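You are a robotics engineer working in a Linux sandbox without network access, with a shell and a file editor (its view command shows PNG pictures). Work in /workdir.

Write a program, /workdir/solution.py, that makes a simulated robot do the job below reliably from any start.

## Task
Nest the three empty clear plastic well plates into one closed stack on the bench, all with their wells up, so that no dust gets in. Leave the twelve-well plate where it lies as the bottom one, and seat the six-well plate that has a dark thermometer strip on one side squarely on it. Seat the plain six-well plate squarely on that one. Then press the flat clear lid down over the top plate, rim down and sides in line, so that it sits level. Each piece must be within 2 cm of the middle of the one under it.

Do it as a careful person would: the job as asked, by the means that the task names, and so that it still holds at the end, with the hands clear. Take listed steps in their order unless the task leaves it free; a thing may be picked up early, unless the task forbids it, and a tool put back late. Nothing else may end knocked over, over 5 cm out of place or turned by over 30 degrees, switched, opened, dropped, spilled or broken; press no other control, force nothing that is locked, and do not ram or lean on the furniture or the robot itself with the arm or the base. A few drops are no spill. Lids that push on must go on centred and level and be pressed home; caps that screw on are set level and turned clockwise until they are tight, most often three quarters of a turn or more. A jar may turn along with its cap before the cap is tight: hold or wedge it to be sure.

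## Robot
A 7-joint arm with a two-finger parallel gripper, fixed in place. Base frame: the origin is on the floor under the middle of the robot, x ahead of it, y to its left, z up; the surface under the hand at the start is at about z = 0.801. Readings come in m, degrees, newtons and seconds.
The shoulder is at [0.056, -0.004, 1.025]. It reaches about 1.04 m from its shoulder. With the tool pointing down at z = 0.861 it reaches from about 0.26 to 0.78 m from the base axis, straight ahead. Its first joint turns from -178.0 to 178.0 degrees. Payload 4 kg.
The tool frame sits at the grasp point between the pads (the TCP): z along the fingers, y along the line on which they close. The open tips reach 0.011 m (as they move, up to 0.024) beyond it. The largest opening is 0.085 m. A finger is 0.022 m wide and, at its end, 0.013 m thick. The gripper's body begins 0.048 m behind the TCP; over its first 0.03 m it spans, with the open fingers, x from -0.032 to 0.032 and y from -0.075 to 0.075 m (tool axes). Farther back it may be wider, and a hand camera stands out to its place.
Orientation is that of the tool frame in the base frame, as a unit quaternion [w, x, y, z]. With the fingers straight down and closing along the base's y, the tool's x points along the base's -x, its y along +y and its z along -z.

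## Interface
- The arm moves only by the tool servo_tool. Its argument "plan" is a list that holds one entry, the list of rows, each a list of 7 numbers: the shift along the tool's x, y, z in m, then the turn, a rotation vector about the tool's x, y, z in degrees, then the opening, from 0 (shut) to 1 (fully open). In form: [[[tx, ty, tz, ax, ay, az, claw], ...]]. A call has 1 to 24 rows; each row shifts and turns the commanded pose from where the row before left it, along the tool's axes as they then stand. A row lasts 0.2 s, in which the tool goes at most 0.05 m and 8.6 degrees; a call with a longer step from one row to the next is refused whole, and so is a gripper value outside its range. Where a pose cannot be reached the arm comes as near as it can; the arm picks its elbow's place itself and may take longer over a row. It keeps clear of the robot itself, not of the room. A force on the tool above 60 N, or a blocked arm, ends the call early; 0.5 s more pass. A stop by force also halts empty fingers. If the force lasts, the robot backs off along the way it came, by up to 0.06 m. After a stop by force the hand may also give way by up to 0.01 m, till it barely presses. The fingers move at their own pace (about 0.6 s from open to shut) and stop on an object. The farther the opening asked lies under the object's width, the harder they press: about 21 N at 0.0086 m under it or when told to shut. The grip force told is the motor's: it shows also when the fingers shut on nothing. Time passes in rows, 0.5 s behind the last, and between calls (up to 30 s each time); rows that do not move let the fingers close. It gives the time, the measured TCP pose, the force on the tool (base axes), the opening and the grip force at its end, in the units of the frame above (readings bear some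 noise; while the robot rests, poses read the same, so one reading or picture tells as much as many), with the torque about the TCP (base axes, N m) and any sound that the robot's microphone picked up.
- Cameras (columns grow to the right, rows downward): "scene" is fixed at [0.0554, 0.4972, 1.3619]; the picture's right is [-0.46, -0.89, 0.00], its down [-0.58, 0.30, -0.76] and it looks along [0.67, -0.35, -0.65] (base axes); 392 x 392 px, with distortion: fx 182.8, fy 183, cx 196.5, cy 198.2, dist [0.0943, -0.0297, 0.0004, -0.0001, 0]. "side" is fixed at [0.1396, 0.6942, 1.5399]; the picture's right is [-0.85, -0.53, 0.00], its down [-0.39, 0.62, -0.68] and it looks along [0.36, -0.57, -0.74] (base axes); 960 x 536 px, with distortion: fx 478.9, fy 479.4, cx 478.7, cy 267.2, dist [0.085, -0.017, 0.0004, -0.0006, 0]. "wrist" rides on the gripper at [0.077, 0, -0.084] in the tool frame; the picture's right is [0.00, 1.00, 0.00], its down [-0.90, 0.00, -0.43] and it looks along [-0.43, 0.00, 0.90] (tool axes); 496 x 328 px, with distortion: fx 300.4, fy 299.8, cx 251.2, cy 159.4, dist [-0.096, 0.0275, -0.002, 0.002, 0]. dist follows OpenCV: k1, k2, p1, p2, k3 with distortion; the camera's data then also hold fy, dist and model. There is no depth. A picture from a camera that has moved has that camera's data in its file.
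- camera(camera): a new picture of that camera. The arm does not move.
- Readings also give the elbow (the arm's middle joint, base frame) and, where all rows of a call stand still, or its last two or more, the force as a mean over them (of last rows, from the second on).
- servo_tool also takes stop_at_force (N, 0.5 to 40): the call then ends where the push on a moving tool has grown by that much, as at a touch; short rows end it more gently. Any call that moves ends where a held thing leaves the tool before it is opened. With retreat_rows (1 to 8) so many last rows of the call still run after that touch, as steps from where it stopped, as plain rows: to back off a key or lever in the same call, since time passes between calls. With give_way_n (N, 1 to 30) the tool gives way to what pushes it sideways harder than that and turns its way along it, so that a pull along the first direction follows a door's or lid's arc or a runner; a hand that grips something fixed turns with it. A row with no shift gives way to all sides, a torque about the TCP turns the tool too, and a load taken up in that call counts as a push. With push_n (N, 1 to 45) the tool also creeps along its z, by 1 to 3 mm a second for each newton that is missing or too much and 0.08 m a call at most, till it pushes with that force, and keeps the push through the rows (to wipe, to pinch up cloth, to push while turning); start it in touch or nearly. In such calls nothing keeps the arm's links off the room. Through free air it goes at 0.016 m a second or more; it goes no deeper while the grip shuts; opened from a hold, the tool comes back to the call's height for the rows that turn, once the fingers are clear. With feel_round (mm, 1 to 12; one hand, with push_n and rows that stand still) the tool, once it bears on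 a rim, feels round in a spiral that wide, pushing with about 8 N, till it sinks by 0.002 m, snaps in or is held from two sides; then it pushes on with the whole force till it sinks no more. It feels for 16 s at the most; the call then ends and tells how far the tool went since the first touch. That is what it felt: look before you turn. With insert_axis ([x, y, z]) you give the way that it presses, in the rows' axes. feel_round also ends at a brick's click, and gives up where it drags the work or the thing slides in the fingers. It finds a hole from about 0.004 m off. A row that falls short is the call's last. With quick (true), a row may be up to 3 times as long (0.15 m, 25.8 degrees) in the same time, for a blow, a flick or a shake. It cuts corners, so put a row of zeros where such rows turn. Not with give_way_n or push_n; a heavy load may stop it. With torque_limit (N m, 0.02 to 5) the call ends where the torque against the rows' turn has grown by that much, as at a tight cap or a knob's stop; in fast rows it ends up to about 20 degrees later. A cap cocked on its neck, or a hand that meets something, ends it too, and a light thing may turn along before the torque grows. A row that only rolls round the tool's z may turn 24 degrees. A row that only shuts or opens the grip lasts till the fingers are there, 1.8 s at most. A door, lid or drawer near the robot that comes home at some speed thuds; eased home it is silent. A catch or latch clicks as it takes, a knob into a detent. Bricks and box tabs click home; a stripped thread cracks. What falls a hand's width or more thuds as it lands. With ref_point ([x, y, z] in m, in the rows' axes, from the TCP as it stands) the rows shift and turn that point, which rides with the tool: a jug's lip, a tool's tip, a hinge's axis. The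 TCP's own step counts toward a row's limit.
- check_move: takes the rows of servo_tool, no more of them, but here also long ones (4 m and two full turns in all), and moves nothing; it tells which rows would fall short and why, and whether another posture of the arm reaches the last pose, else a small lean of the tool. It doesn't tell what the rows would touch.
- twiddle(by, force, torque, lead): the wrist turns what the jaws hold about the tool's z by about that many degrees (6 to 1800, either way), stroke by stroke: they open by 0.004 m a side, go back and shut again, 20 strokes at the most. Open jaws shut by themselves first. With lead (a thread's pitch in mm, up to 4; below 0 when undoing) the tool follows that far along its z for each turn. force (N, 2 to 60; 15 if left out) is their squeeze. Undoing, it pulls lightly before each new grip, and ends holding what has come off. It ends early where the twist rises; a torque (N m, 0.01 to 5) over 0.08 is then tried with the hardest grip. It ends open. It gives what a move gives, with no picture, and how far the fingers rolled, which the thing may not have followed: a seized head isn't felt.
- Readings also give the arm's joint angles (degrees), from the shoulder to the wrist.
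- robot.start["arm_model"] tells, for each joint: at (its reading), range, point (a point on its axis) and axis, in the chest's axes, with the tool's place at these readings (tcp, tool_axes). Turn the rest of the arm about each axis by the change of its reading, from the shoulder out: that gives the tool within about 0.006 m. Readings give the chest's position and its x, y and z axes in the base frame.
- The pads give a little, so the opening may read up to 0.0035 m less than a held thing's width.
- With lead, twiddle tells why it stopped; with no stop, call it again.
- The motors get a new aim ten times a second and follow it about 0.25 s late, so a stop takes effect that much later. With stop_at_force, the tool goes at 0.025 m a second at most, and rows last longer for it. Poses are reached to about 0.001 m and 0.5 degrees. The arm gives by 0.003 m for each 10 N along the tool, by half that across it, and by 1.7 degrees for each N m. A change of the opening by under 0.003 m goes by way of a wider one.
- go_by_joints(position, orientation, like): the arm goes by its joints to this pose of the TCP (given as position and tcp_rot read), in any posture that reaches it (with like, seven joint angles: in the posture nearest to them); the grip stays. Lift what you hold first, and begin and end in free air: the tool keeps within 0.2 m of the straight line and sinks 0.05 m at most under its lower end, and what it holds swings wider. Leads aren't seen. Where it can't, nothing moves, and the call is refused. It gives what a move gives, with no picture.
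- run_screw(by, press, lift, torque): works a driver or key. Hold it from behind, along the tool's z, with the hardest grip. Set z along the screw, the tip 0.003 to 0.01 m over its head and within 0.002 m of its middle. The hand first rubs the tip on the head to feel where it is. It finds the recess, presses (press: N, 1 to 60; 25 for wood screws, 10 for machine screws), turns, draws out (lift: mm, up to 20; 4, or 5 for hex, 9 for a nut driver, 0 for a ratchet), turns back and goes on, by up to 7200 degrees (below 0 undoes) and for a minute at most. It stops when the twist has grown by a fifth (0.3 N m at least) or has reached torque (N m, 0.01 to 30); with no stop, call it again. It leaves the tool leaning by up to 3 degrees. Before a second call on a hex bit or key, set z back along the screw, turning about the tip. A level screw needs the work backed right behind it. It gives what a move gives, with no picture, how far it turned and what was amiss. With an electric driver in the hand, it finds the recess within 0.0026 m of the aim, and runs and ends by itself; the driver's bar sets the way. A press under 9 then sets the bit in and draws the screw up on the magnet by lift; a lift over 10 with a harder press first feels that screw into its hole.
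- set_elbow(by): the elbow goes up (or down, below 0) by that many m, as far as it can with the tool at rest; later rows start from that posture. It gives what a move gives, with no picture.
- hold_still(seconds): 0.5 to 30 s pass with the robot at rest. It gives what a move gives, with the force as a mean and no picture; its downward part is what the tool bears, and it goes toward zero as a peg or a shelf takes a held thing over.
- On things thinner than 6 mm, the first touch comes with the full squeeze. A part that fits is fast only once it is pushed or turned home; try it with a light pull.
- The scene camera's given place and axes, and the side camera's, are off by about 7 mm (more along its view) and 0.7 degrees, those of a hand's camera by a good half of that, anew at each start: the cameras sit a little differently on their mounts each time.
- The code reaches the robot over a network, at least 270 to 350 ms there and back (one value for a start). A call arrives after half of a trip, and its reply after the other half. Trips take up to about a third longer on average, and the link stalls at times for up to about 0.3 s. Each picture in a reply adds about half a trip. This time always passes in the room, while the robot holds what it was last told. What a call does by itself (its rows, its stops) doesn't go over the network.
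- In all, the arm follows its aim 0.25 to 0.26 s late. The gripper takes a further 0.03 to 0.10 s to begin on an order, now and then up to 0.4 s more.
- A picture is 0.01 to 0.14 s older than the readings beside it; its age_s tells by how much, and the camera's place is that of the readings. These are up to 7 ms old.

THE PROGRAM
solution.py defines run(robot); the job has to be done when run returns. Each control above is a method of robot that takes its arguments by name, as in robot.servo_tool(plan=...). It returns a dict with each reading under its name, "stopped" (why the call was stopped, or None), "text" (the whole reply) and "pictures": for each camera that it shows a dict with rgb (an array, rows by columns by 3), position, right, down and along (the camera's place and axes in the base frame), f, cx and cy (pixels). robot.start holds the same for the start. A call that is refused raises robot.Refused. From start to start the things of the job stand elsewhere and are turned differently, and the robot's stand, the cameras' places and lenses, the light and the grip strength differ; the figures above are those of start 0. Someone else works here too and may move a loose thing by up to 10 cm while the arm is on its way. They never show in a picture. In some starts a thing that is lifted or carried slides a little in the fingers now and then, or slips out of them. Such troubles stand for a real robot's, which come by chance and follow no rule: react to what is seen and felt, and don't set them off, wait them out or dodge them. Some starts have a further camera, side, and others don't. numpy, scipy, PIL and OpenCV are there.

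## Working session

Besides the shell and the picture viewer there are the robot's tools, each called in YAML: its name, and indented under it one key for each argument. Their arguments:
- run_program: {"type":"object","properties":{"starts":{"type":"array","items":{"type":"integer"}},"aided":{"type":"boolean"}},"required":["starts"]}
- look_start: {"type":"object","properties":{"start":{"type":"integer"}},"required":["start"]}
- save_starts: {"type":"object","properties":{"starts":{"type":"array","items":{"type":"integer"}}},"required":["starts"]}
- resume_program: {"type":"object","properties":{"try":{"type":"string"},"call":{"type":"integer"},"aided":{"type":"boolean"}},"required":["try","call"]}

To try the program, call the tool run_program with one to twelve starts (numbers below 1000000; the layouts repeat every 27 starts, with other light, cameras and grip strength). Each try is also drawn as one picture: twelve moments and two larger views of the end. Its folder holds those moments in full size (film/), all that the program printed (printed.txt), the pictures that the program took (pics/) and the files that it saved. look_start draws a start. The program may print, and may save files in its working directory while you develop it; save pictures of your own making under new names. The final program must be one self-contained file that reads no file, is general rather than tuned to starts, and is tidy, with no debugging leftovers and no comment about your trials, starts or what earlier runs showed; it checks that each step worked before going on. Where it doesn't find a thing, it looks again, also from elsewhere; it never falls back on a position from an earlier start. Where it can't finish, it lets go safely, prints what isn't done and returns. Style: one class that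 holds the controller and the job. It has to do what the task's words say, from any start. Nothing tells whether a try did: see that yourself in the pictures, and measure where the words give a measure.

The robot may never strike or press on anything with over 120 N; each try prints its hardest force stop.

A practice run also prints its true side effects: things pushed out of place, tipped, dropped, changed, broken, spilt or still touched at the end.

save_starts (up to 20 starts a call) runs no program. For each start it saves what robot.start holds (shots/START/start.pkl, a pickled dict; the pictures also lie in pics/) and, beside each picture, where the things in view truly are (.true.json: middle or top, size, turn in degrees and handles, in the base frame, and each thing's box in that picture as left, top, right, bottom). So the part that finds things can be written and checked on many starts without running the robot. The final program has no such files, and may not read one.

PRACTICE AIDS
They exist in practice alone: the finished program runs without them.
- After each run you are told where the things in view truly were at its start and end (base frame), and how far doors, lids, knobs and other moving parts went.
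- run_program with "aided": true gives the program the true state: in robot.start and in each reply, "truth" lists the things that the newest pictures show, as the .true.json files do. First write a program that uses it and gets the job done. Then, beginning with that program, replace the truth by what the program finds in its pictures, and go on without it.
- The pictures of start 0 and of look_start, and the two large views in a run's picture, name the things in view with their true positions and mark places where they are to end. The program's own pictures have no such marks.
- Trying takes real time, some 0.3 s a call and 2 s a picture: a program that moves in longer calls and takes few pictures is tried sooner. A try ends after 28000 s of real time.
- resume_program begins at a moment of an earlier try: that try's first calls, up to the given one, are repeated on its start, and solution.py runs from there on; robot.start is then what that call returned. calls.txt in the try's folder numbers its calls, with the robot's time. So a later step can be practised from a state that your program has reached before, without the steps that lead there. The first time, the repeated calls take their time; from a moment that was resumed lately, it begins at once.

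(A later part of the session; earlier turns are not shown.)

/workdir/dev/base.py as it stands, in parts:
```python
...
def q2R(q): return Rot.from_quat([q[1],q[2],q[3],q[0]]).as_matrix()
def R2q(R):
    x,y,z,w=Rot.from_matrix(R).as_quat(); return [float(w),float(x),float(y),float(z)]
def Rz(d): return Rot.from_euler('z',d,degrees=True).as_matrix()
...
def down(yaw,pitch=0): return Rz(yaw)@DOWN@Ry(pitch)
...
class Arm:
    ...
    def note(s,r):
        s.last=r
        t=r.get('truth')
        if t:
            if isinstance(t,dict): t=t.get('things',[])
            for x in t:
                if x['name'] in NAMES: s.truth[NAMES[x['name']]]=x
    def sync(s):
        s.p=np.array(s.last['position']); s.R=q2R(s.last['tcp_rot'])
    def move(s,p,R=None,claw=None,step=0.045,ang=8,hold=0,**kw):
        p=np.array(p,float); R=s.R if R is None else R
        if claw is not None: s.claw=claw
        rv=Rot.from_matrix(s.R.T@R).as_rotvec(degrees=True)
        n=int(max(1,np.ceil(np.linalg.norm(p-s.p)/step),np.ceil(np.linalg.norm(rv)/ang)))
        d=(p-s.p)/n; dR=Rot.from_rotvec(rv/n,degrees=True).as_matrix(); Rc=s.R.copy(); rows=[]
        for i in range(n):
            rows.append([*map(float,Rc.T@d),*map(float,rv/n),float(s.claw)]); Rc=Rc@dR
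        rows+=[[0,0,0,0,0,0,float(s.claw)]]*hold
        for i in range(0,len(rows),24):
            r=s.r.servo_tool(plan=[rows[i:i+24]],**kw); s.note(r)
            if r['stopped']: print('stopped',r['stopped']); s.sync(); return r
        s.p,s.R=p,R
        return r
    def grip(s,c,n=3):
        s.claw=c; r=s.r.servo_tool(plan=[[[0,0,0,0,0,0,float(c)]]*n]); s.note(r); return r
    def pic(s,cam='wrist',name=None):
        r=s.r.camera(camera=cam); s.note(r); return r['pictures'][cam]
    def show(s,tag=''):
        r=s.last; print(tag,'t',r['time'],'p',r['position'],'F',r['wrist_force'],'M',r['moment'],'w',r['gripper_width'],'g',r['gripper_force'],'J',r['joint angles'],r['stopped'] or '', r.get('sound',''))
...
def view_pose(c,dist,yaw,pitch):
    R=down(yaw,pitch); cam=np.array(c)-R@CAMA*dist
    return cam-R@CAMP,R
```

View /workdir/v/a.png

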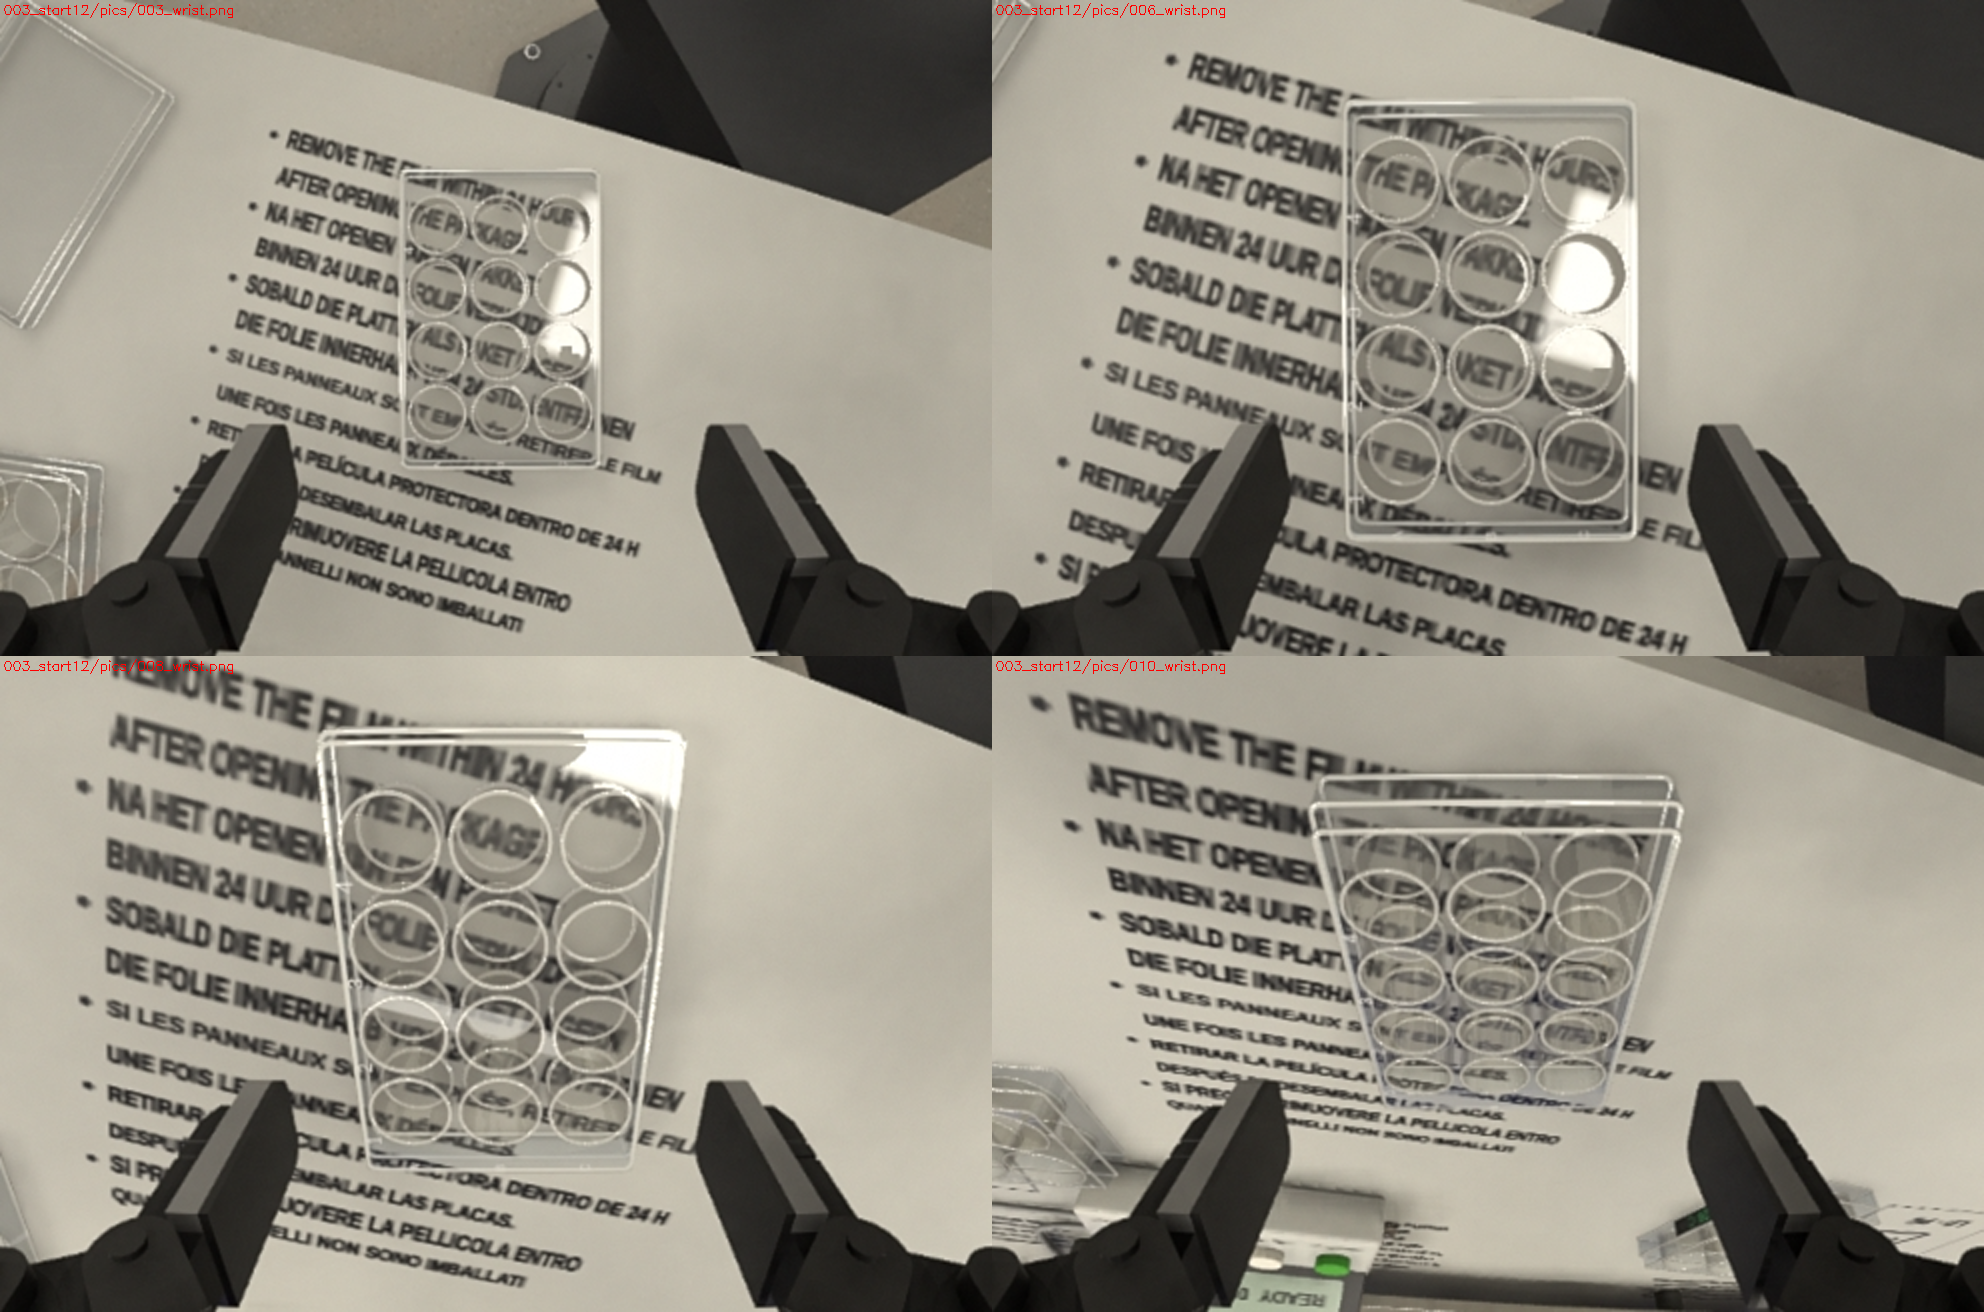

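View /workdir/v/b.png

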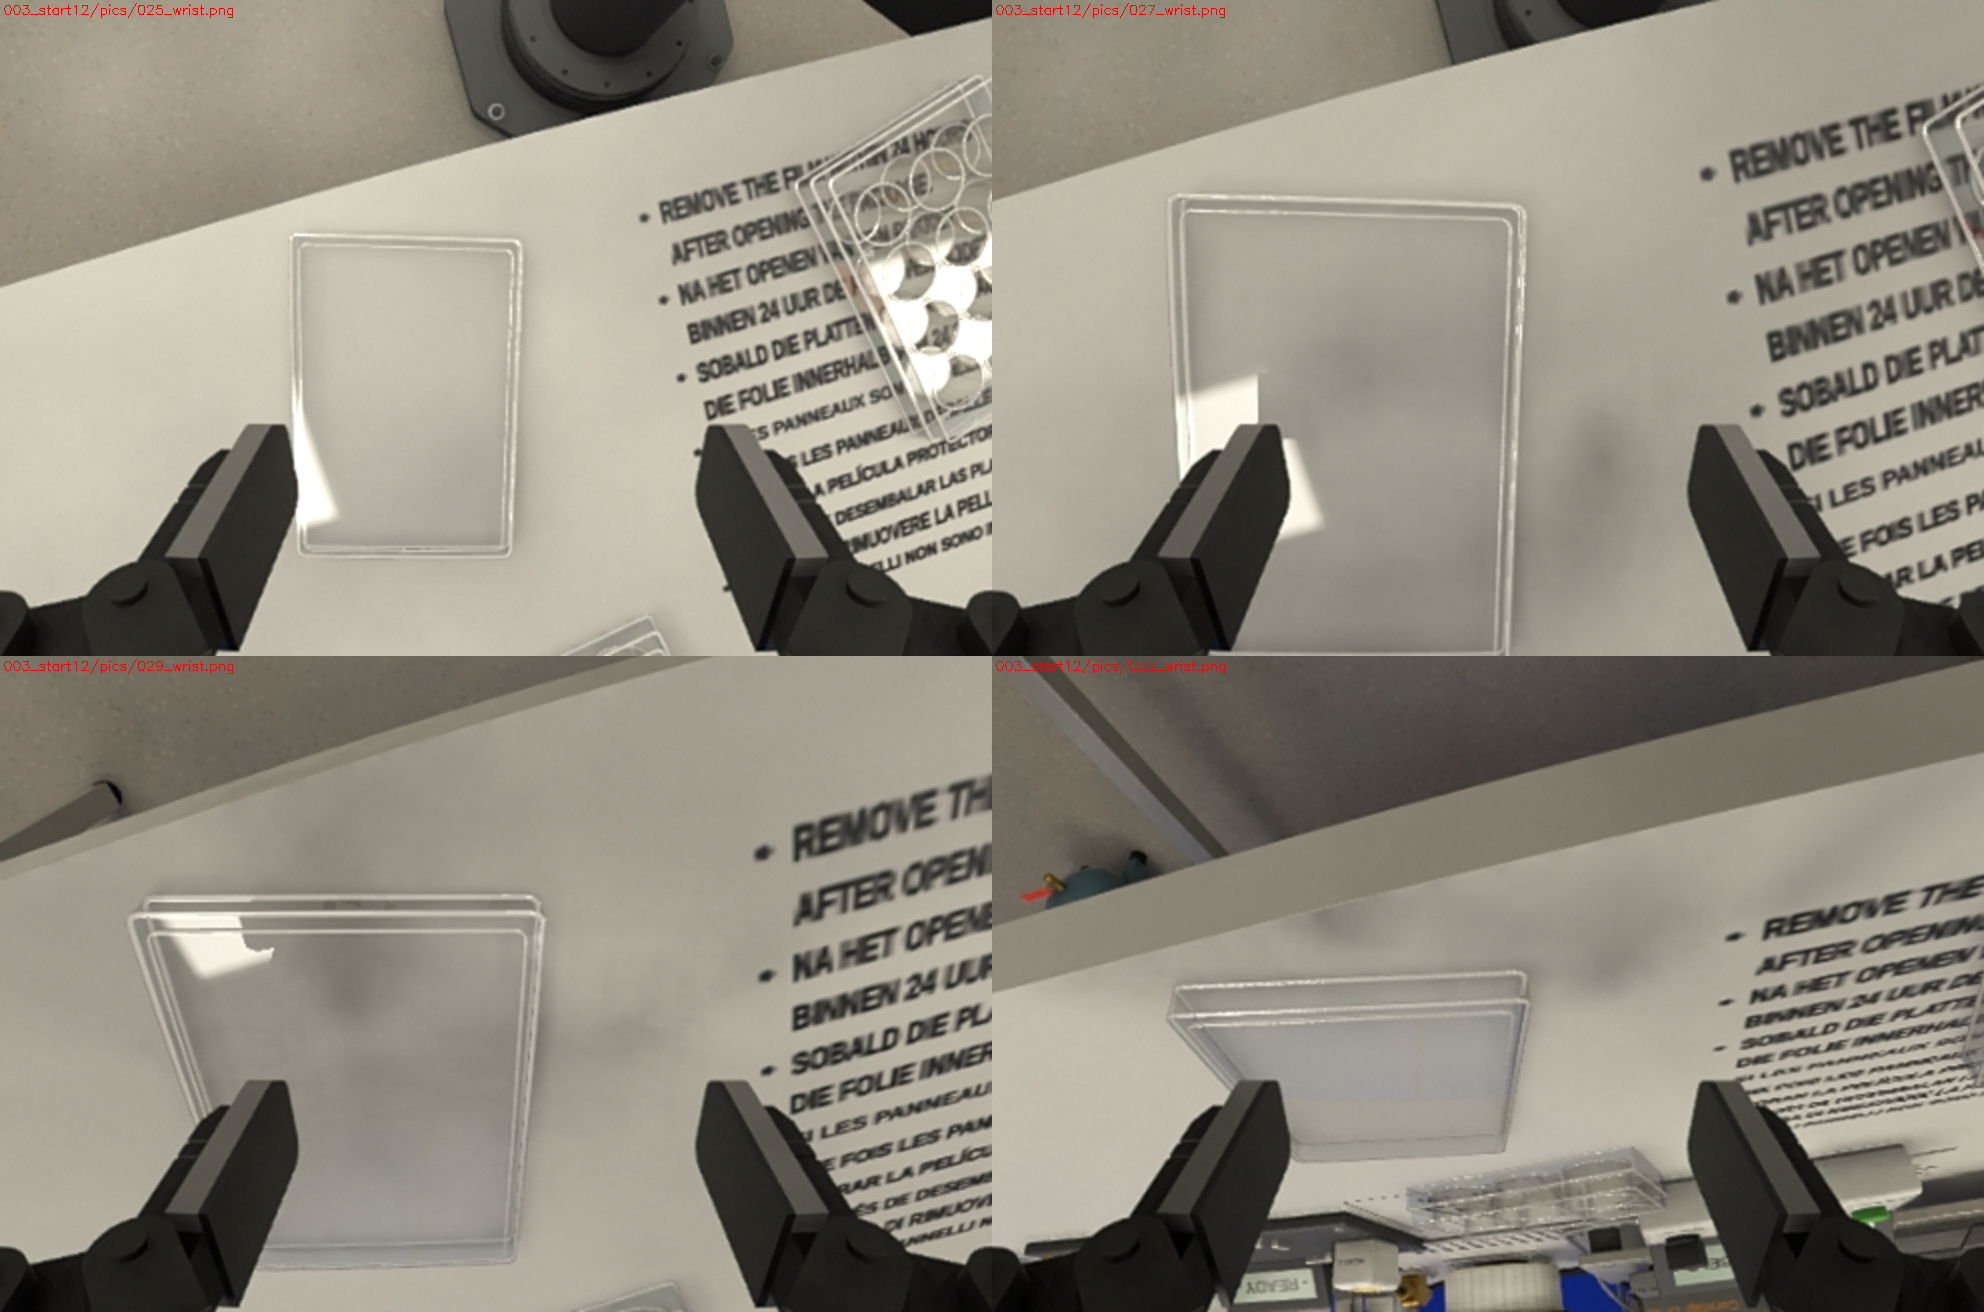

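View /workdir/v/c.png

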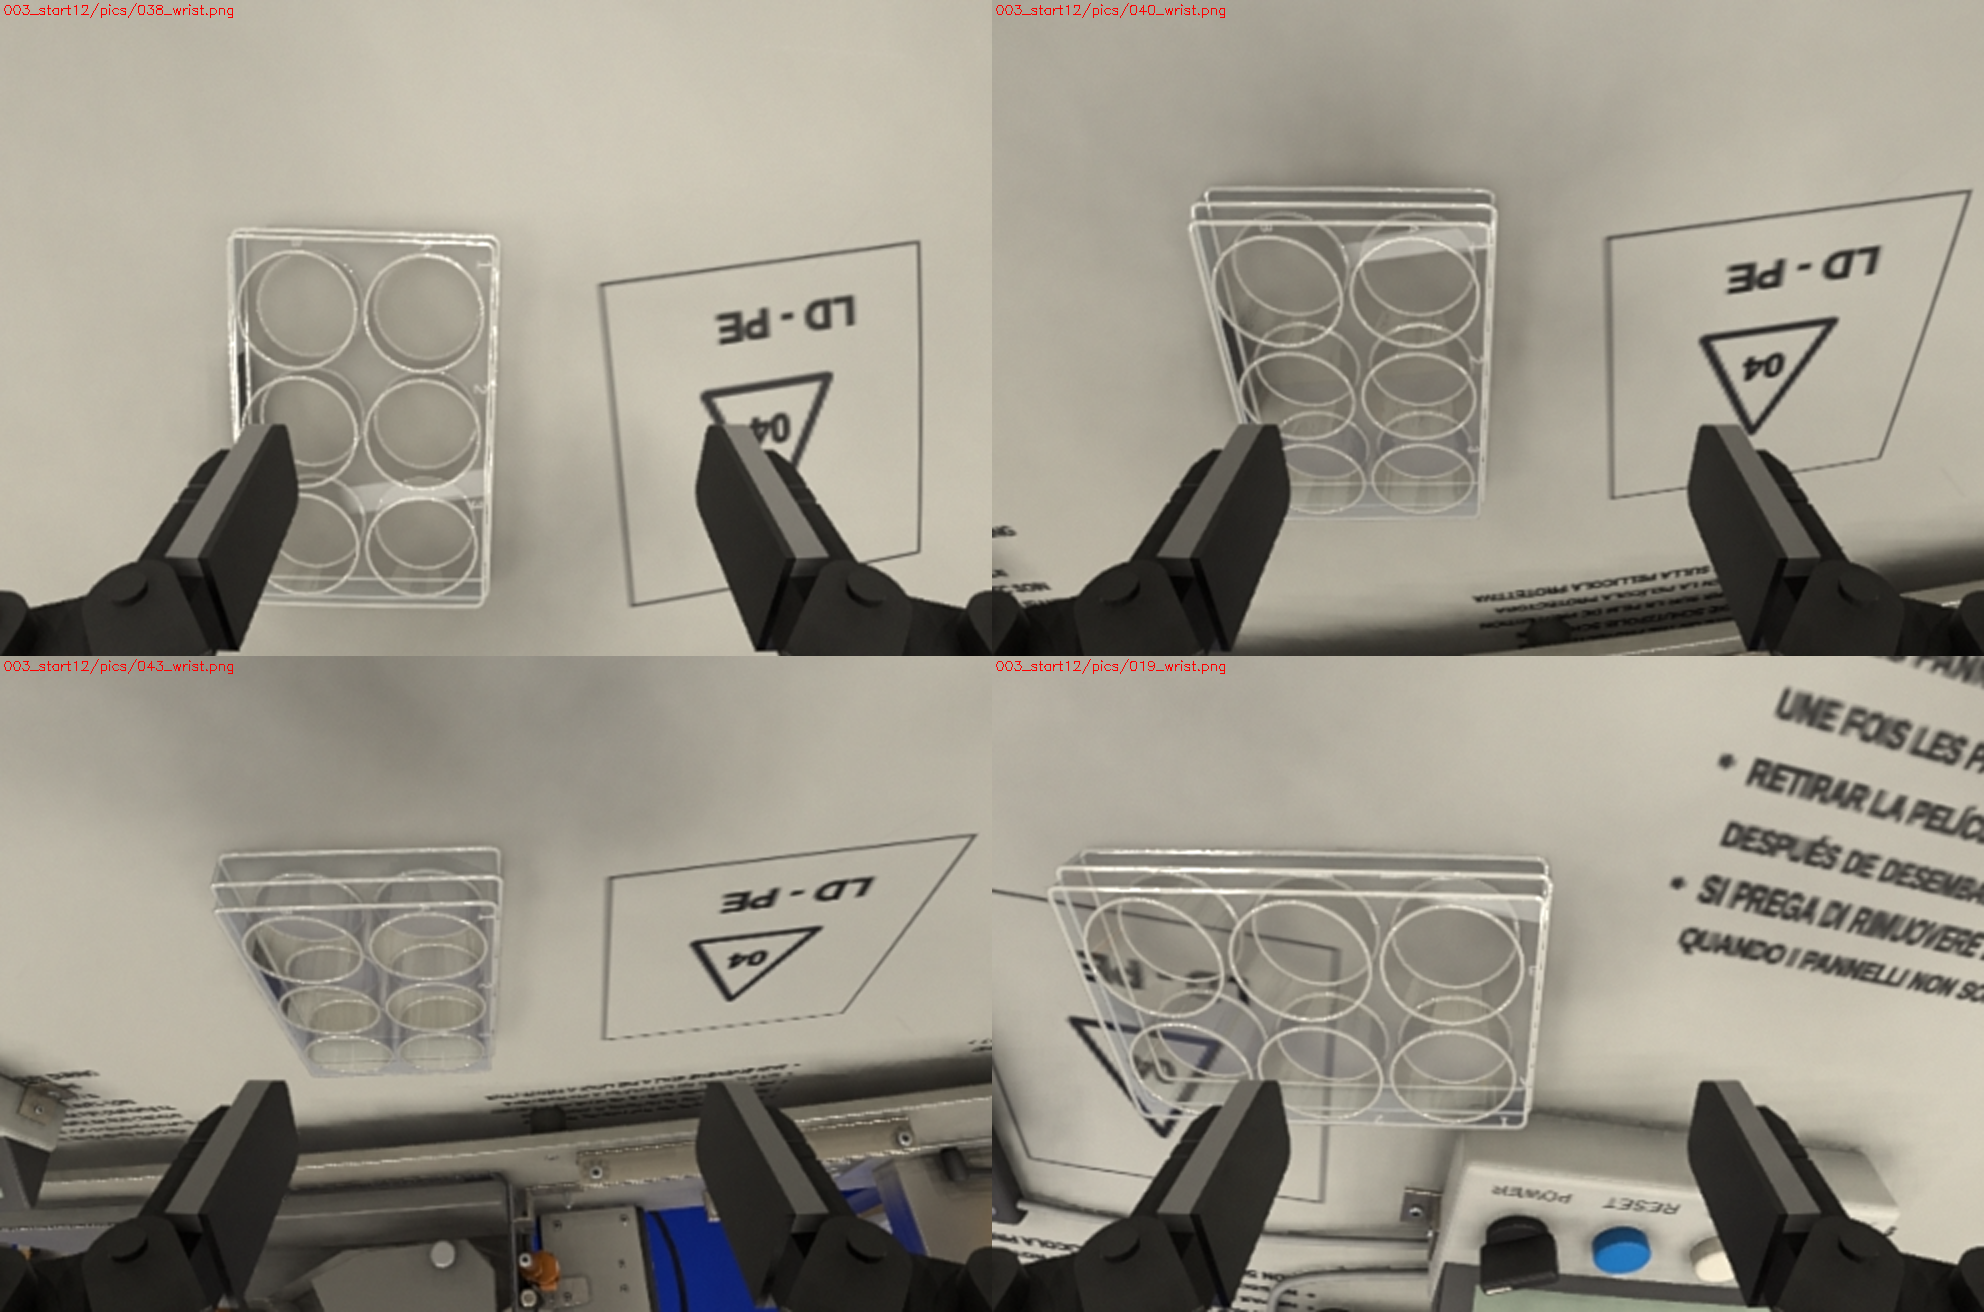

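```bash
cd /workdir; python3 - <<'EOF'
s=open('dev/base.py').read()
a=s.index('    def move('); b=s.index('    def grip(')
s=s[:a]+'''    def rows(s,p,R,step=0.045,ang=8):
        rv=Rot.from_matrix(s.R.T@R).as_rotvec(degrees=True)
        n=int(max(1,np.ceil(np.linalg.norm(p-s.p)/step),np.ceil(np.linalg.norm(rv)/ang)))
        d=(p-s.p)/n; dR=Rot.from_rotvec(rv/n,degrees=True).as_matrix(); Rc=s.R.copy(); rows=[]
        for i in range(n):
            rows.append([*map(float,Rc.T@d),*map(float,rv/n),float(s.claw)]); Rc=Rc@dR
        return rows
    def err(s):
        return np.array(s.last['position'])-s.p, Rot.from_matrix(q2R(s.last['tcp_rot'])@s.R.T).as_rotvec(degrees=True)
    def move(s,p,R=None,claw=None,step=0.045,ang=8,hold=0,**kw):
        p=np.array(p,float); R=s.R if R is None else R
        if claw is not None: s.claw=claw
        rows=s.rows(p,R,step,ang)+[[0,0,0,0,0,0,float(s.claw)]]*hold
        for i in range(0,len(rows),24):
            r=s.r.servo_tool(plan=[rows[i:i+24]],**kw); s.note(r)
            if r['stopped']: s.sync(); return r
        s.p,s.R=p,R
        e,er=s.err()
        if (np.linalg.norm(e)>0.0025 or np.linalg.norm(er)>1.5) and np.linalg.norm(r['wrist_force'])<3:
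            print('SHORT',e.round(4),er.round(1),r['text'].replace('\\n','|')); s.sync()
        return r
    def yaw(s): return np.degrees(np.arctan2(-s.R[0,1],s.R[1,1]))
    def joints(s,p,R,like=None):
        kw={} if like is None else {'like':list(like)}
        r=s.r.go_by_joints(position=[float(x) for x in p],orientation=R2q(R),**kw); s.note(r); s.p=np.array(p,float); s.R=R; return r
    def goto(s,p,yaw,pitch=0,z=0.98):
        # yaw wrapped to [-290,40] relative to the azimuth
        rel=lambda y,q:(y-np.degrees(np.arctan2(q[1],q[0]))+300)%360-300+np.degrees(np.arctan2(q[1],q[0]))
        y0=rel(s.yaw(),s.p); y1=rel(yaw,p); p=np.array(p,float)
        if np.linalg.norm(p[:2]-s.p[:2])>0.1 or abs(y1-y0)>20:
            z=max(z,p[2]); s.move([*s.p[:2],max(z,s.p[2])],down(y0)); p0=s.p.copy(); p1=np.array([*p[:2],z])
            n=int(np.ceil(abs(y1-y0)/150+1e-6))
            for i in range(1,n+1): s.move(p0+(p1-p0)*i/n,down(y0+(y1-y0)*i/n))
        return s.move(p,down(yaw,pitch))
'''+s[b:]
s=s.replace("r=s.r.camera(camera=cam); s.note(r); return r['pictures'][cam]","""r=s.r.camera(camera=cam); s.note(r); P=r['pictures'][cam]
        if name: pickle.dump(dict(P,truth=dict(s.truth),tcp=r['position'],rot=r['tcp_rot'],w=r['gripper_width']),open(f'{s.n:03d}_{name}.pkl','wb')); s.n+=1
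        return P""")
open('dev/base.py','w').write(s)
EOF
cat > dev/e2.py <<'EOF'
def run(robot):
    a=Arm(robot)
    for k in ['12','L','6','T']:
        t=a.truth[k]; c=np.array(t['centre']); az=np.degrees(np.arctan2(c[1],c[0]))
        yaw=(t['yaw']-az+60)%90-60+az
        for dy,dist,pitch in [(0,0.17,25),(0,0.17,0),(0,0.19,-20),(-90,0.17,0),(-90,0.19,-20),(-180,0.17,0)]:
            if k=='T' and dy==-180: continue
            p,R=view_pose(c,dist,yaw+dy,pitch)
            r=a.goto(p,yaw+dy,pitch,z=0.95); a.move(a.p,hold=2); a.show(k); print('   ',*[x.round(4) for x in a.err()])
            a.pic(name=k)
    t=a.truth['L']; c=np.array(t['centre']); yaw=t['yaw']; ex=Rz(yaw)[:,0]; ey=Rz(yaw)[:,1]
    def probe(tag,p,yaw,z0,z1):
        a.goto([*p[:2],z0+0.02],yaw,z=0.93); a.move([*p[:2],z0],hold=2); a.show(tag+' above')
        r=a.move([*p[:2],z1],step=0.001,stop_at_force=2.0); a.show(tag)
        r=robot.hold_still(seconds=0.5); a.note(r); a.show(tag+' still')
        a.move([*p[:2],z0+0.03])
    a.goto([*c[:2],0.95],yaw); a.grip(0,4)
    probe('table',c-ex*0.11+ey*0.05,yaw,0.835,0.815)
    probe('lid mid',c,yaw,0.845,0.825)
    probe('lid ridge',c+ex*0.048,yaw,0.845,0.825)
    probe('lid edge',c+ex*0.0725,yaw,0.845,0.825)
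    t=a.truth['6']; c=np.array(t['centre']); yaw=t['yaw']; ex=Rz(yaw)[:,0]; ey=Rz(yaw)[:,1]
    probe('plate mid',c,yaw,0.852,0.83)
    probe('well',c+ey*0.01956,yaw,0.852,0.83)
EOF
cat dev/base.py dev/e2.py > solution.py
```

```text
(no output)
```

run_program:
  starts: [12]
  aided: true

```text
start 12: the program crashed; ended at 6 s after 5 calls; force stops 0; side effects: none; picture: runs/004_start12/film.png
truly, at the start (base frame, m): six-well plate with thermometer strip middle [0.295, 0.455, 0.81], turned 36.0 degrees; twelve-well plate middle [0.319, 0.161, 0.81], turned -119.0 degrees; six-well plate middle [0.589, 0.13, 0.81], turned -35.0 degrees; well plate lid middle [0.476, -0.008, 0.805], turned 28.0 degrees; feed button middle [0.533, 0.284, 0.834], slid to -0.0 (shut 0.0, open 0.004); reset button middle [0.56, 0.258, 0.834], slid to -0.0 (shut 0.0, open 0.004); apply button middle [0.507, 0.311, 0.834], slid to -0.0 (shut 0.0, open 0.004); labeller power switch middle [0.586, 0.231, 0.839], turned to 60.0 degrees (shut 0.0, open 60.0); printer cover middle [0.608, 0.485, 1.012], turned to -0.0 degrees (shut 0.0, open 165.0)
truly, at the end (base frame, m): six-well plate with thermometer strip middle [0.295, 0.455, 0.81], turned 36.0 degrees; twelve-well plate middle [0.319, 0.161, 0.81], turned -119.0 degrees; six-well plate middle [0.589, 0.13, 0.81], turned -35.0 degrees; well plate lid middle [0.476, -0.008, 0.805], turned 28.0 degrees; apply button middle [0.507, 0.311, 0.834], slid to -0.0 (shut 0.0, open 0.004); feed button middle [0.533, 0.284, 0.834], slid to -0.0 (shut 0.0, open 0.004); reset button middle [0.56, 0.258, 0.834], slid to -0.0 (shut 0.0, open 0.004); labeller power switch middle [0.586, 0.231, 0.839], turned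 to 60.0 degrees (shut 0.0, open 60.0); printer cover middle [0.608, 0.485, 1.012], turned to -0.0 degrees (shut 0.0, open 165.0)
truly, parts that move: feed button slides from 0 (shut) to 4 (open) mm: -0 at the start, -0 to -0 on the way, -0 at the end; reset button slides from 0 (shut) to 4 (open) mm: -0 at the start, -0 to -0 on the way, -0 at the end; apply button slides from 0 (shut) to 4 (open) mm: -0 at the start, -0 to -0 on the way, -0 at the end; labeller power switch turns from 0 (shut) to 60 (open) degrees: 60 at the start, 60 to 60 on the way, 60 at the end; printer cover turns from 0 (shut) to 165 (open) degrees: -0 at the start, -0 to -0 on the way, -0 at the end
12 t 5.8 p [0.3491, 0.1455, 0.8715] F [-0.5, 0.4, 0.7] M [0.03, 0.02, 0.01] w 0.085 g 0.0 J [-19.1, 38.0, -45.4, 109.0, 7.7, 58.5, 123.1]  
    [0.0013 0.0005 0.0002] [ 0.098  -0.2245  0.2583]
Traceback (most recent call last):
  File "solution.py", line 81, in run
    a.pic(name=k)
    ~~~~~^^^^^^^^
  File "solution.py", line 64, in pic
    if name: pickle.dump(dict(P,truth=dict(s.truth),tcp=r['position'],rot=r['tcp_rot'],w=r['gripper_width']),open(f'{s.n:03d}_{name}.pkl','wb')); s.n+=1
                                                        ~^^^^^^^^^^^^
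KeyError: 'position'
```

```bash
cd /workdir; sed -i "s/r=s.r.camera(camera=cam); s.note(r); P=r\['pictures'\]\[cam\]/l=s.last; r=s.r.camera(camera=cam); s.note(r); P=r['pictures'][cam]; s.last=r=l/" dev/base.py; cat dev/base.py dev/e2.py > solution.py
```

```text
(no output)
```

run_program:
  starts: [12]
  aided: true

```text
start 12: the program ran to its end; ended at 215 s after 133 calls; force stops 0; side effects: none; picture: runs/005_start12/film.png
truly, at the start (base frame, m): six-well plate with thermometer strip middle [0.295, 0.455, 0.81], turned 36.0 degrees; twelve-well plate middle [0.319, 0.161, 0.81], turned -119.0 degrees; six-well plate middle [0.589, 0.13, 0.81], turned -35.0 degrees; well plate lid middle [0.476, -0.008, 0.805], turned 28.0 degrees; feed button middle [0.533, 0.284, 0.834], slid to -0.0 (shut 0.0, open 0.004); reset button middle [0.56, 0.258, 0.834], slid to -0.0 (shut 0.0, open 0.004); apply button middle [0.507, 0.311, 0.834], slid to -0.0 (shut 0.0, open 0.004); labeller power switch middle [0.586, 0.231, 0.839], turned to 60.0 degrees (shut 0.0, open 60.0); printer cover middle [0.608, 0.485, 1.012], turned to -0.0 degrees (shut 0.0, open 165.0)
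truly, at the end (base frame, m): six-well plate with thermometer strip middle [0.295, 0.455, 0.81], turned 36.0 degrees; twelve-well plate middle [0.319, 0.161, 0.81], turned -119.0 degrees; six-well plate middle [0.589, 0.13, 0.81], turned -35.0 degrees; well plate lid middle [0.475, -0.008, 0.805], turned 28.0 degrees; labeller power switch middle [0.586, 0.231, 0.839], turned to 60.0 degrees (shut 0.0, open 60.0); reset button middle [0.56, 0.258, 0.834], slid to -0.0 (shut 0.0, open 0.004); feed button middle [0.533, 0.284, 0.834], slid to -0.0 (shut 0.0, open 0.004); apply button middle [0.507, 0.311, 0.834], slid to -0.0 (shut 0.0, open 0.004); lab beaker middle [0.94, 0.114, 0.847], turned -45.0 degrees; spare label reel middle [0.916, 0.294, 0.847], turned -45.0 degrees; printer cover middle [0.608, 0.485, 1.012], turned to -0.0 degrees (shut 0.0, open 165.0); liner rewind knob middle [0.639, 0.528, 0.916], turned to 0.0 degrees (shut 0.0, open 360.0); label reel middle [0.694, 0.494, 1.012], turned -45.0 degrees
truly, parts that move: feed button slides from 0 (shut) to 4 (open) mm: -0 at the start, -0 to -0 on the way, -0 at the end; reset button slides from 0 (shut) to 4 (open) mm: -0 at the start, -0 to -0 on the way, -0 at the end; apply button slides from 0 (shut) to 4 (open) mm: -0 at the start, -0 to -0 on the way, -0 at the end; labeller power switch turns from 0 (shut) to 60 (open) degrees: 60 at the start, 60 to 60 on the way, 60 at the end; printer cover turns from 0 (shut) to 165 (open) degrees: -0 at the start, -0 to -0 on the way, -0 at the end; print head lever turns from 0 (shut) to 85 (open) degrees: -0 at the start, -0 to -0 on the way, -0 at the end; liner rewind knob turns from 0 (shut) to 360 (open) degrees: 0 at the start, 0 to 0 on the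 way, 0 at the end; ribbon supply knob turns from 0 (shut) to 360 (open) degrees: 0 at the start, 0 to 0 on the way, 0 at the end
  0.0001] [0.1 0.3 0.1] time: 194.2|position: [0.5409, 0.0232, 0.9301]|tcp_rot: [-0.002, -0.242, 0.97, 0.001]|wrist_force: [0.4, -0.2, -0.2]|moment: [0.04, 0.01, -0.01]|gripper_width: 0.0001|gripper_force: 29.9|joint angles: [-34.2, 49.4, -71.3, 87.8, 47.2, 77.5, 166.3]|elbow: [0.3159, -0.1854, 1.3029]|joints allow a turn about the tool's z of: [360.0, -20.0]|chest position: [-0.0, -0.0001, 1.0247]|chest axes: [[1.0, 0.0, 0.0], [0.0, 1.0, 0.0], [0.0, 0.0, 1.0]]
SHORT [-0.0007  0.0031  0.0013] [ 0.1 -0.  -0.2] time: 196.8|position: [0.5883, 0.1331, 0.9313]|tcp_rot: [0.0, 0.302, 0.953, 0.001]|wrist_force: [-0.6, -0.6, 0.3]|moment: [0.01, -0.02, -0.01]|gripper_width: 0.0001|gripper_force: 29.9|joint angles: [-11.9, 47.7, -53.4, 74.0, 37.6, 76.1, 104.0]|elbow: [0.3567, -0.071, 1.312]|joints allow a turn about the tool's z of: [340.0, -80.0]|chest position: [-0.0, -0.0001, 1.0247]|chest axes: [[1.0, 0.0, 0.0], [0.0, 1.0, 0.0], [0.0, 0.0, 1.0]]
plate mid above t 199.5 p [0.5873, 0.131, 0.8509] F [0.0, -0.1, 1.0] M [0.02, -0.01, 0.01] w 0.0001 g 29.5 J [-11.5, 52.5, -49.7, 80.7, 41.5, 65.8, 100.8]  
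plate mid t 202.1 p [0.5898, 0.1286, 0.8439] F [-0.7, 0.4, 0.9] M [0.0, -0.01, 0.02] w 0.0001 g 29.9 J [-11.6, 53.2, -49.3, 80.7, 41.9, 65.2, 100.9] stopped in row 9: the force on the tool changed by as much as was asked; the commanded pose now lies on the row's line, as far along as the tool got 
plate mid still t 203.4 p [0.59, 0.1287, 0.8439] F [-0.6, 0.1, -0.3] M [-0.02, -0.01, -0.01] w 0.0001 g 29.6 J [-11.6, 53.2, -49.3, 80.7, 41.9, 65.2, 101.0]  
well above t 207.0 p [0.6, 0.1457, 0.851] F [-0.3, 0.0, 0.3] M [-0.05, 0.02, -0.02] w 0.0001 g 30.0 J [-8.6, 53.8, -48.7, 76.7, 41.3, 67.7, 101.4]  
well t 212.4 p [0.6005, 0.147, 0.83] F [0.0, -0.4, 0.1] M [0.0, 0.02, -0.02] w 0.0001 g 29.8 J [-8.2, 55.4, -47.6, 77.6, 42.4, 65.3, 100.6]  
well still t 213.8 p [0.6005, 0.147, 0.8302] F [-0.2, 0.6, 0.0] M [-0.01, -0.03, -0.02] w 0.0001 g 29.6 J [-8.2, 55.4, -47.6, 77.7, 42.4, 65.3, 100.6]  
SHORT [-0.0008 -0.0017 -0.0019] [-0.1 -0.1  0.2] time: 215.0|position: [0.5994, 0.1443, 0.8801]|tcp_rot: [0.001, 0.299, 0.954, -0.001]|wrist_force: [0.1, -0.7, 0.1]|moment: [-0.01, 0.0, 0.01]|gripper_width: 0.0001|gripper_force: 29.9|joint angles: [-8.9, 51.6, -49.5, 75.0, 39.4, 70.8, 102.9]|elbow: [0.3823, -0.0596, 1.2927]|joints allow a turn about the tool's z of: [340.0, -80.0]|chest position: [-0.0, -0.0001, 1.0247]|chest axes: [[1.0, 0.0, 0.0], [0.0, 1.0, 0.0], [0.0, 0.0, 1.0]]
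```

```bash
cd /workdir/runs/005_start12; ls | tr '\n' ' '; sed -e 's/time: .*//' -e 's/ M \[[^]]*\]//' -e 's/stopped in row.*/STOP/' printed.txt | cut -c1-170
```

```text
000_12.pkl 001_12.pkl 002_12.pkl 003_12.pkl 004_12.pkl 005_12.pkl 006_L.pkl 007_L.pkl 008_L.pkl 009_L.pkl 010_L.pkl 011_L.pkl 012_6.pkl 013_6.pkl 014_6.pkl 015_6.pkl 016_6.pkl 017_6.pkl 018_T.pkl 019_T.pkl 020_T.pkl 021_T.pkl 022_T.pkl calls.txt film film.png pics printed.txt solution.py 12 t 5.8 p [0.3491, 0.1455, 0.8715] F [-0.5, 0.4, 0.7] w 0.085 g 0.0 J [-19.1, 38.0, -45.4, 109.0, 7.7, 58.5, 123.1]  
    [0.0013 0.0005 0.0002] [ 0.098  -0.2245  0.2583]
12 t 9.5 p [0.3227, 0.1582, 0.8783] F [0.1, -0.7, -0.9] w 0.085 g 0.0 J [-1.4, 19.7, -40.2, 124.9, 19.2, 41.3, 99.4]  
    [ 0.0003 -0.0009 -0.0012] [ 0.111  -0.0287  0.0379]
12 t 13.1 p [0.2897, 0.1772, 0.8894] F [0.1, 0.2, 0.1] w 0.085 g 0.0 J [37.7, 13.4, -24.7, 132.3, 39.3, 43.0, 58.3]  
    [ 0.0008 -0.0005 -0.0013] [-0.0813  0.0462  0.1774]
12 t 21.3 p [0.3162, 0.1563, 0.8789] F [-0.7, 0.0, -0.2] w 0.085 g 0.1 J [13.5, 15.5, -21.1, 126.4, 8.7, 39.4, 20.4]  
    [-0.0009 -0.0013 -0.0006] [0.     0.     0.0822]
12 t 24.7 p [0.3345, 0.1901, 0.8924] F [-0.2, -0.4, -0.7] w 0.085 g 0.0 J [27.0, 30.0, -19.9, 103.7, 16.2, 68.3, 6.1]  
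    [-0.0012 -0.001   0.0017] [-0.0811 -0.2705  0.0387]
SHORT [-0.0026 -0.0003 -0.0001] [0.2 0.2 0.2] 
12 t 32.6 p [0.3131, 0.1626, 0.8799] F [0.1, 0.8, -0.4] w 0.085 g 0.0 J [23.2, 14.5, -10.8, 126.6, 3.9, 39.1, -65.5]  
    [0.0001 0.     0.0005] [ 0.1649 -0.2789 -0.0007]
SHORT [ 0.0029 -0.0017  0.0008] [-0.2  0.1 -0.1] 
L t 45.2 p [0.5054, 0.0084, 0.8679] F [-0.1, -0.3, 0.4] w 0.085 g 0.0 J [-17.3, 55.9, -50.4, 76.3, 40.0, 92.1, 171.6]  
    [0.0003 0.0009 0.0016] [ 0.0813 -0.4857 -0.3768]
L t 48.9 p [0.479, -0.0048, 0.8742] F [0.3, -0.3, 0.0] w 0.085 g 0.0 J [-40.3, 44.3, -64.5, 105.3, 46.2, 61.3, 165.4]  
    [-0.0004  0.0014 -0.0003] [-0.1946 -0.1666 -0.2332]
L t 52.3 p [0.4449, -0.0228, 0.8855] F [-0.4, 0.4, -0.7] w 0.085 g 0.0 J [-66.5, 39.9, -77.6, 126.9, 58.4, 35.8, 160.1]  
    [-0.0008  0.0013 -0.0002] [-0.1924 -0.4469 -0.333 ]
SHORT [-0.0036 -0.0001 -0.0029] [ 0.2 -0.4 -0.1] 
SHORT [0.002  0.0009 0.003 ] [-0.1 -0.1 -0.3] 
SHORT [-0.0004  0.0006  0.0026] [-0.1  0.2  0.5] 
L t 60.4 p [0.4774, -0.011, 0.8776] F [0.2, 1.1, -0.5] w 0.085 g 0.1 J [-32.9, 35.2, -46.7, 105.2, 31.5, 53.7, 90.3]  
    [ 0.     -0.0002  0.0005] [-0.0001 -0.0002 -0.0985]
SHORT [ 0.0018 -0.0001 -0.0019] [ 0.1  0.  -0.2] 
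L t 63.9 p [0.4617, 0.0224, 0.8834] F [0.3, -0.4, 0.6] w 0.085 g 0.0 J [-8.4, 27.9, -35.8, 115.0, 48.0, 51.6, 59.9]  
    [ 0.      0.0002 -0.0004] [0.0685 0.1135 0.0481]
SHORT [-0.0003  0.0025 -0.0019] [-0.1 -0.2  0.1] 
SHORT [-0.0011 -0.0033 -0.0021] [0.2 0.3 0. ] 
L t 71.8 p [0.4716, -0.0132, 0.8723] F [-0.1, 0.3, 0.1] w 0.085 g 0.0 J [-20.3, 29.1, -25.5, 107.2, 16.2, 47.3, 14.5]  
    [ 0.0001 -0.0001 -0.0001] [ 0.0277 -0.1112 -0.0002]
SHORT [0.0009 0.0022 0.0015] [-0.2 -0.2 -0.1] 
SHORT [-0.001  -0.0026  0.0029] [-0.1  0.1  0.1] 
6 t 80.9 p [0.6152, 0.1086, 0.8737] F [0.1, 0.3, -0.5] w 0.085 g 0.1 J [-12.3, 67.2, -52.2, 45.8, 26.5, 95.9, 122.8]  
    [ 0.0002  0.0001 -0.0005] [-0.0573 -0.0994 -0.1141]
6 t 84.7 p [0.5918, 0.1289, 0.8781] F [0.3, -0.2, 0.2] w 0.085 g 0.0 J [-11.5, 50.5, -49.6, 78.0, 38.7, 68.8, 103.7]  
    [-0.0004  0.0011 -0.0014] [ 0.3624  0.0059 -0.1662]
6 t 88.1 p [0.5612, 0.1511, 0.8901] F [-1.4, -0.2, -0.1] w 0.085 g 0.2 J [1.5, 38.8, -40.5, 96.5, 53.5, 57.3, 78.7]  
    [ 0.0004  0.0014 -0.0006] [ 0.0441 -0.0647 -0.2017]
SHORT [ 0.0002  0.002  -0.0016] [ 0.3  0.  -0.1] 
6 t 96.0 p [0.5868, 0.1286, 0.8778] F [0.8, -0.5, 0.4] w 0.085 g 0.0 J [-1.7, 43.3, -27.4, 79.8, 20.8, 61.8, 25.7]  
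    [-0.0002 -0.0002 -0.0001] [ 0.0527 -0.1013 -0.1547]
6 t 101.0 p [0.6068, 0.1584, 0.8918] F [-0.1, -0.1, -0.3] w 0.085 g 0.1 J [16.0, 57.5, -17.2, 47.2, 23.6, 94.9, 25.8]  
    [-0.0019  0.0002  0.0011] [0.0456 0.0546 0.304 ]
SHORT [-0.0006  0.001   0.0033] [-0.5 -0.4 -0.1] 
SHORT [ 0.0003 -0.0014 -0.0029] [ 0.3  0.1 -0.2] 
SHORT [ 0.0031 -0.0003  0.0006] [ 0.3  0.1 -0. ] 
6 t 109.1 p [0.5886, 0.1317, 0.8802] F [0.0, -1.1, -0.5] w 0.085 g 0.0 J [12.7, 40.4, -1.7, 79.3, 0.9, 60.4, -49.5]  
    [-0.0003 -0.0002  0.0001] [0. 0. 0.]
SHORT [-0.0028  0.0008 -0.0027] [-0.3 -0.   0.4] 
SHORT [0.0014 0.0019 0.0031] [-0.   0.1  0.2] 
SHORT [-0.0013 -0.0018 -0.0012] [ 0.2 -0.3 -0.2] 
T t 123.6 p [0.3203, 0.4725, 0.8701] F [0.1, -0.1, 0.1] w 0.085 g 0.1 J [39.5, 68.5, -57.8, 47.6, 35.8, 101.4, 136.7]  
    [0. 0. 0.] [0. 0. 0.]
T t 127.2 p [0.2991, 0.457, 0.8805] F [0.0, 0.2, 0.5] w 0.085 g 0.0 J [31.2, 51.7, -60.2, 84.7, 45.9, 70.6, 118.4]  
    [ 0.0009 -0.0003  0.001 ] [ 0.0382  0.2533 -0.2532]
T t 130.7 p [0.268, 0.436, 0.8895] F [0.4, 0.2, 0.9] w 0.085 g 0.1 J [34.8, 36.6, -54.8, 109.9, 62.3, 49.8, 92.2]  
    [ 0.0008  0.0012 -0.0012] [-0.1642  0.3493 -0.1835]
T t 138.6 p [0.2972, 0.4517, 0.8804] F [0.0, -0.7, 0.5] w 0.085 g 0.1 J [39.7, 42.8, -39.1, 86.1, 28.9, 61.9, 40.5]  
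    [-0.0001 -0.0001  0.0009] [-0.3062  0.156  -0.3595]
T t 142.1 p [0.2741, 0.4839, 0.8912] F [0.6, 0.2, 0.7] w 0.085 g 0.0 J [60.6, 50.3, -30.2, 67.5, 35.7, 85.0, 32.6]  
    [-0.0007  0.0011  0.0005] [-0.1177  0.2676 -0.1692]
SHORT [-0.0029  0.0021  0.0012] [ 0.  -0.1  0. ] 
SHORT [ 0.0004 -0.0021  0.0022] [-0.1  0.2  0. ] 
table above t 157.5 p [0.3558, -0.0176, 0.8372] F [-0.5, -0.5, 1.4] w 0.0001 g 29.9 J [-53.2, 45.0, -75.2, 129.2, 57.4, 54.2, 149.0]  
table t 160.8 p [0.3556, -0.016, 0.8248] F [0.4, 0.1, 0.2] w 0.0001 g 30.0 J [-51.4, 46.0, -72.9, 130.1, 59.9, 52.6, 146.7] STOP
table still t 162.1 p [0.3556, -0.016, 0.8248] F [0.0, -0.4, -0.3] w 0.0001 g 30.1 J [-51.4, 46.0, -72.9, 130.0, 59.9, 52.6, 146.7]  
lid mid above t 168.6 p [0.4753, -0.0086, 0.8444] F [-0.6, 0.2, 0.5] w 0.0001 g 29.6 J [-42.5, 52.3, -70.3, 107.3, 55.7, 64.2, 158.1]  
lid mid t 172.3 p [0.4764, -0.0085, 0.8336] F [0.1, -0.2, 0.1] w 0.0001 g 29.2 J [-41.9, 53.2, -69.1, 107.9, 57.0, 63.0, 157.3] STOP
lid mid still t 173.7 p [0.4764, -0.0085, 0.8337] F [-0.7, -0.8, 0.7] w 0.0001 g 30.2 J [-41.9, 53.2, -69.1, 107.9, 57.0, 63.0, 157.3]  
lid ridge above t 177.7 p [0.5182, 0.0138, 0.8444] F [0.0, -0.2, -0.3] w 0.0001 g 29.8 J [-35.8, 54.5, -67.7, 99.2, 55.3, 66.7, 159.1]  
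lid ridge t 181.1 p [0.5187, 0.0139, 0.8336] F [1.0, -0.2, -0.4] w 0.0001 g 27.1 J [-35.4, 55.3, -66.7, 99.7, 56.4, 65.6, 158.5] STOP
lid ridge still t 182.5 p [0.5187, 0.0139, 0.8336] F [-0.4, 0.0, -0.3] w 0.0001 g 29.7 J [-35.4, 55.3, -66.7, 99.7, 56.4, 65.6, 158.5]  
SHORT [ 0.002  -0.0009 -0.002 ] [ 0.1 -0.1 -0. ] 
SHORT [-0.0019  0.0027  0.0019] [-0.3  0.2 -0.1] 
lid edge above t 186.1 p [0.5381, 0.0287, 0.8469] F [0.5, -0.9, 0.4] w 0.0001 g 29.9 J [-32.2, 55.4, -66.5, 94.6, 54.5, 68.4, 159.9]  
lid edge t 190.3 p [0.539, 0.0257, 0.8325] F [0.5, 0.0, 1.2] w 0.0001 g 26.4 J [-32.1, 56.5, -65.4, 95.3, 55.7, 67.0, 159.5] STOP
lid edge still t 191.7 p [0.5391, 0.0258, 0.8325] F [0.1, -0.1, -0.6] w 0.0001 g 29.9 J [-32.1, 56.5, -65.4, 95.3, 55.8, 66.9, 159.5]  
SHORT [ 0.0009 -0.0028  0.0001] [0.1 0.3 0.1] 
SHORT [-0.0007  0.0031  0.0013] [ 0.1 -0.  -0.2] 
plate mid above t 199.5 p [0.5873, 0.131, 0.8509] F [0.0, -0.1, 1.0] w 0.0001 g 29.5 J [-11.5, 52.5, -49.7, 80.7, 41.5, 65.8, 100.8]  
plate mid t 202.1 p [0.5898, 0.1286, 0.8439] F [-0.7, 0.4, 0.9] w 0.0001 g 29.9 J [-11.6, 53.2, -49.3, 80.7, 41.9, 65.2, 100.9] STOP
plate mid still t 203.4 p [0.59, 0.1287, 0.8439] F [-0.6, 0.1, -0.3] w 0.0001 g 29.6 J [-11.6, 53.2, -49.3, 80.7, 41.9, 65.2, 101.0]  
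well above t 207.0 p [0.6, 0.1457, 0.851] F [-0.3, 0.0, 0.3] w 0.0001 g 30.0 J [-8.6, 53.8, -48.7, 76.7, 41.3, 67.7, 101.4]  
well t 212.4 p [0.6005, 0.147, 0.83] F [0.0, -0.4, 0.1] w 0.0001 g 29.8 J [-8.2, 55.4, -47.6, 77.6, 42.4, 65.3, 100.6]  
well still t 213.8 p [0.6005, 0.147, 0.8302] F [-0.2, 0.6, 0.0] w 0.0001 g 29.6 J [-8.2, 55.4, -47.6, 77.7, 42.4, 65.3, 100.6]  
SHORT [-0.0008 -0.0017 -0.0019] [-0.1 -0.1  0.2] 
```

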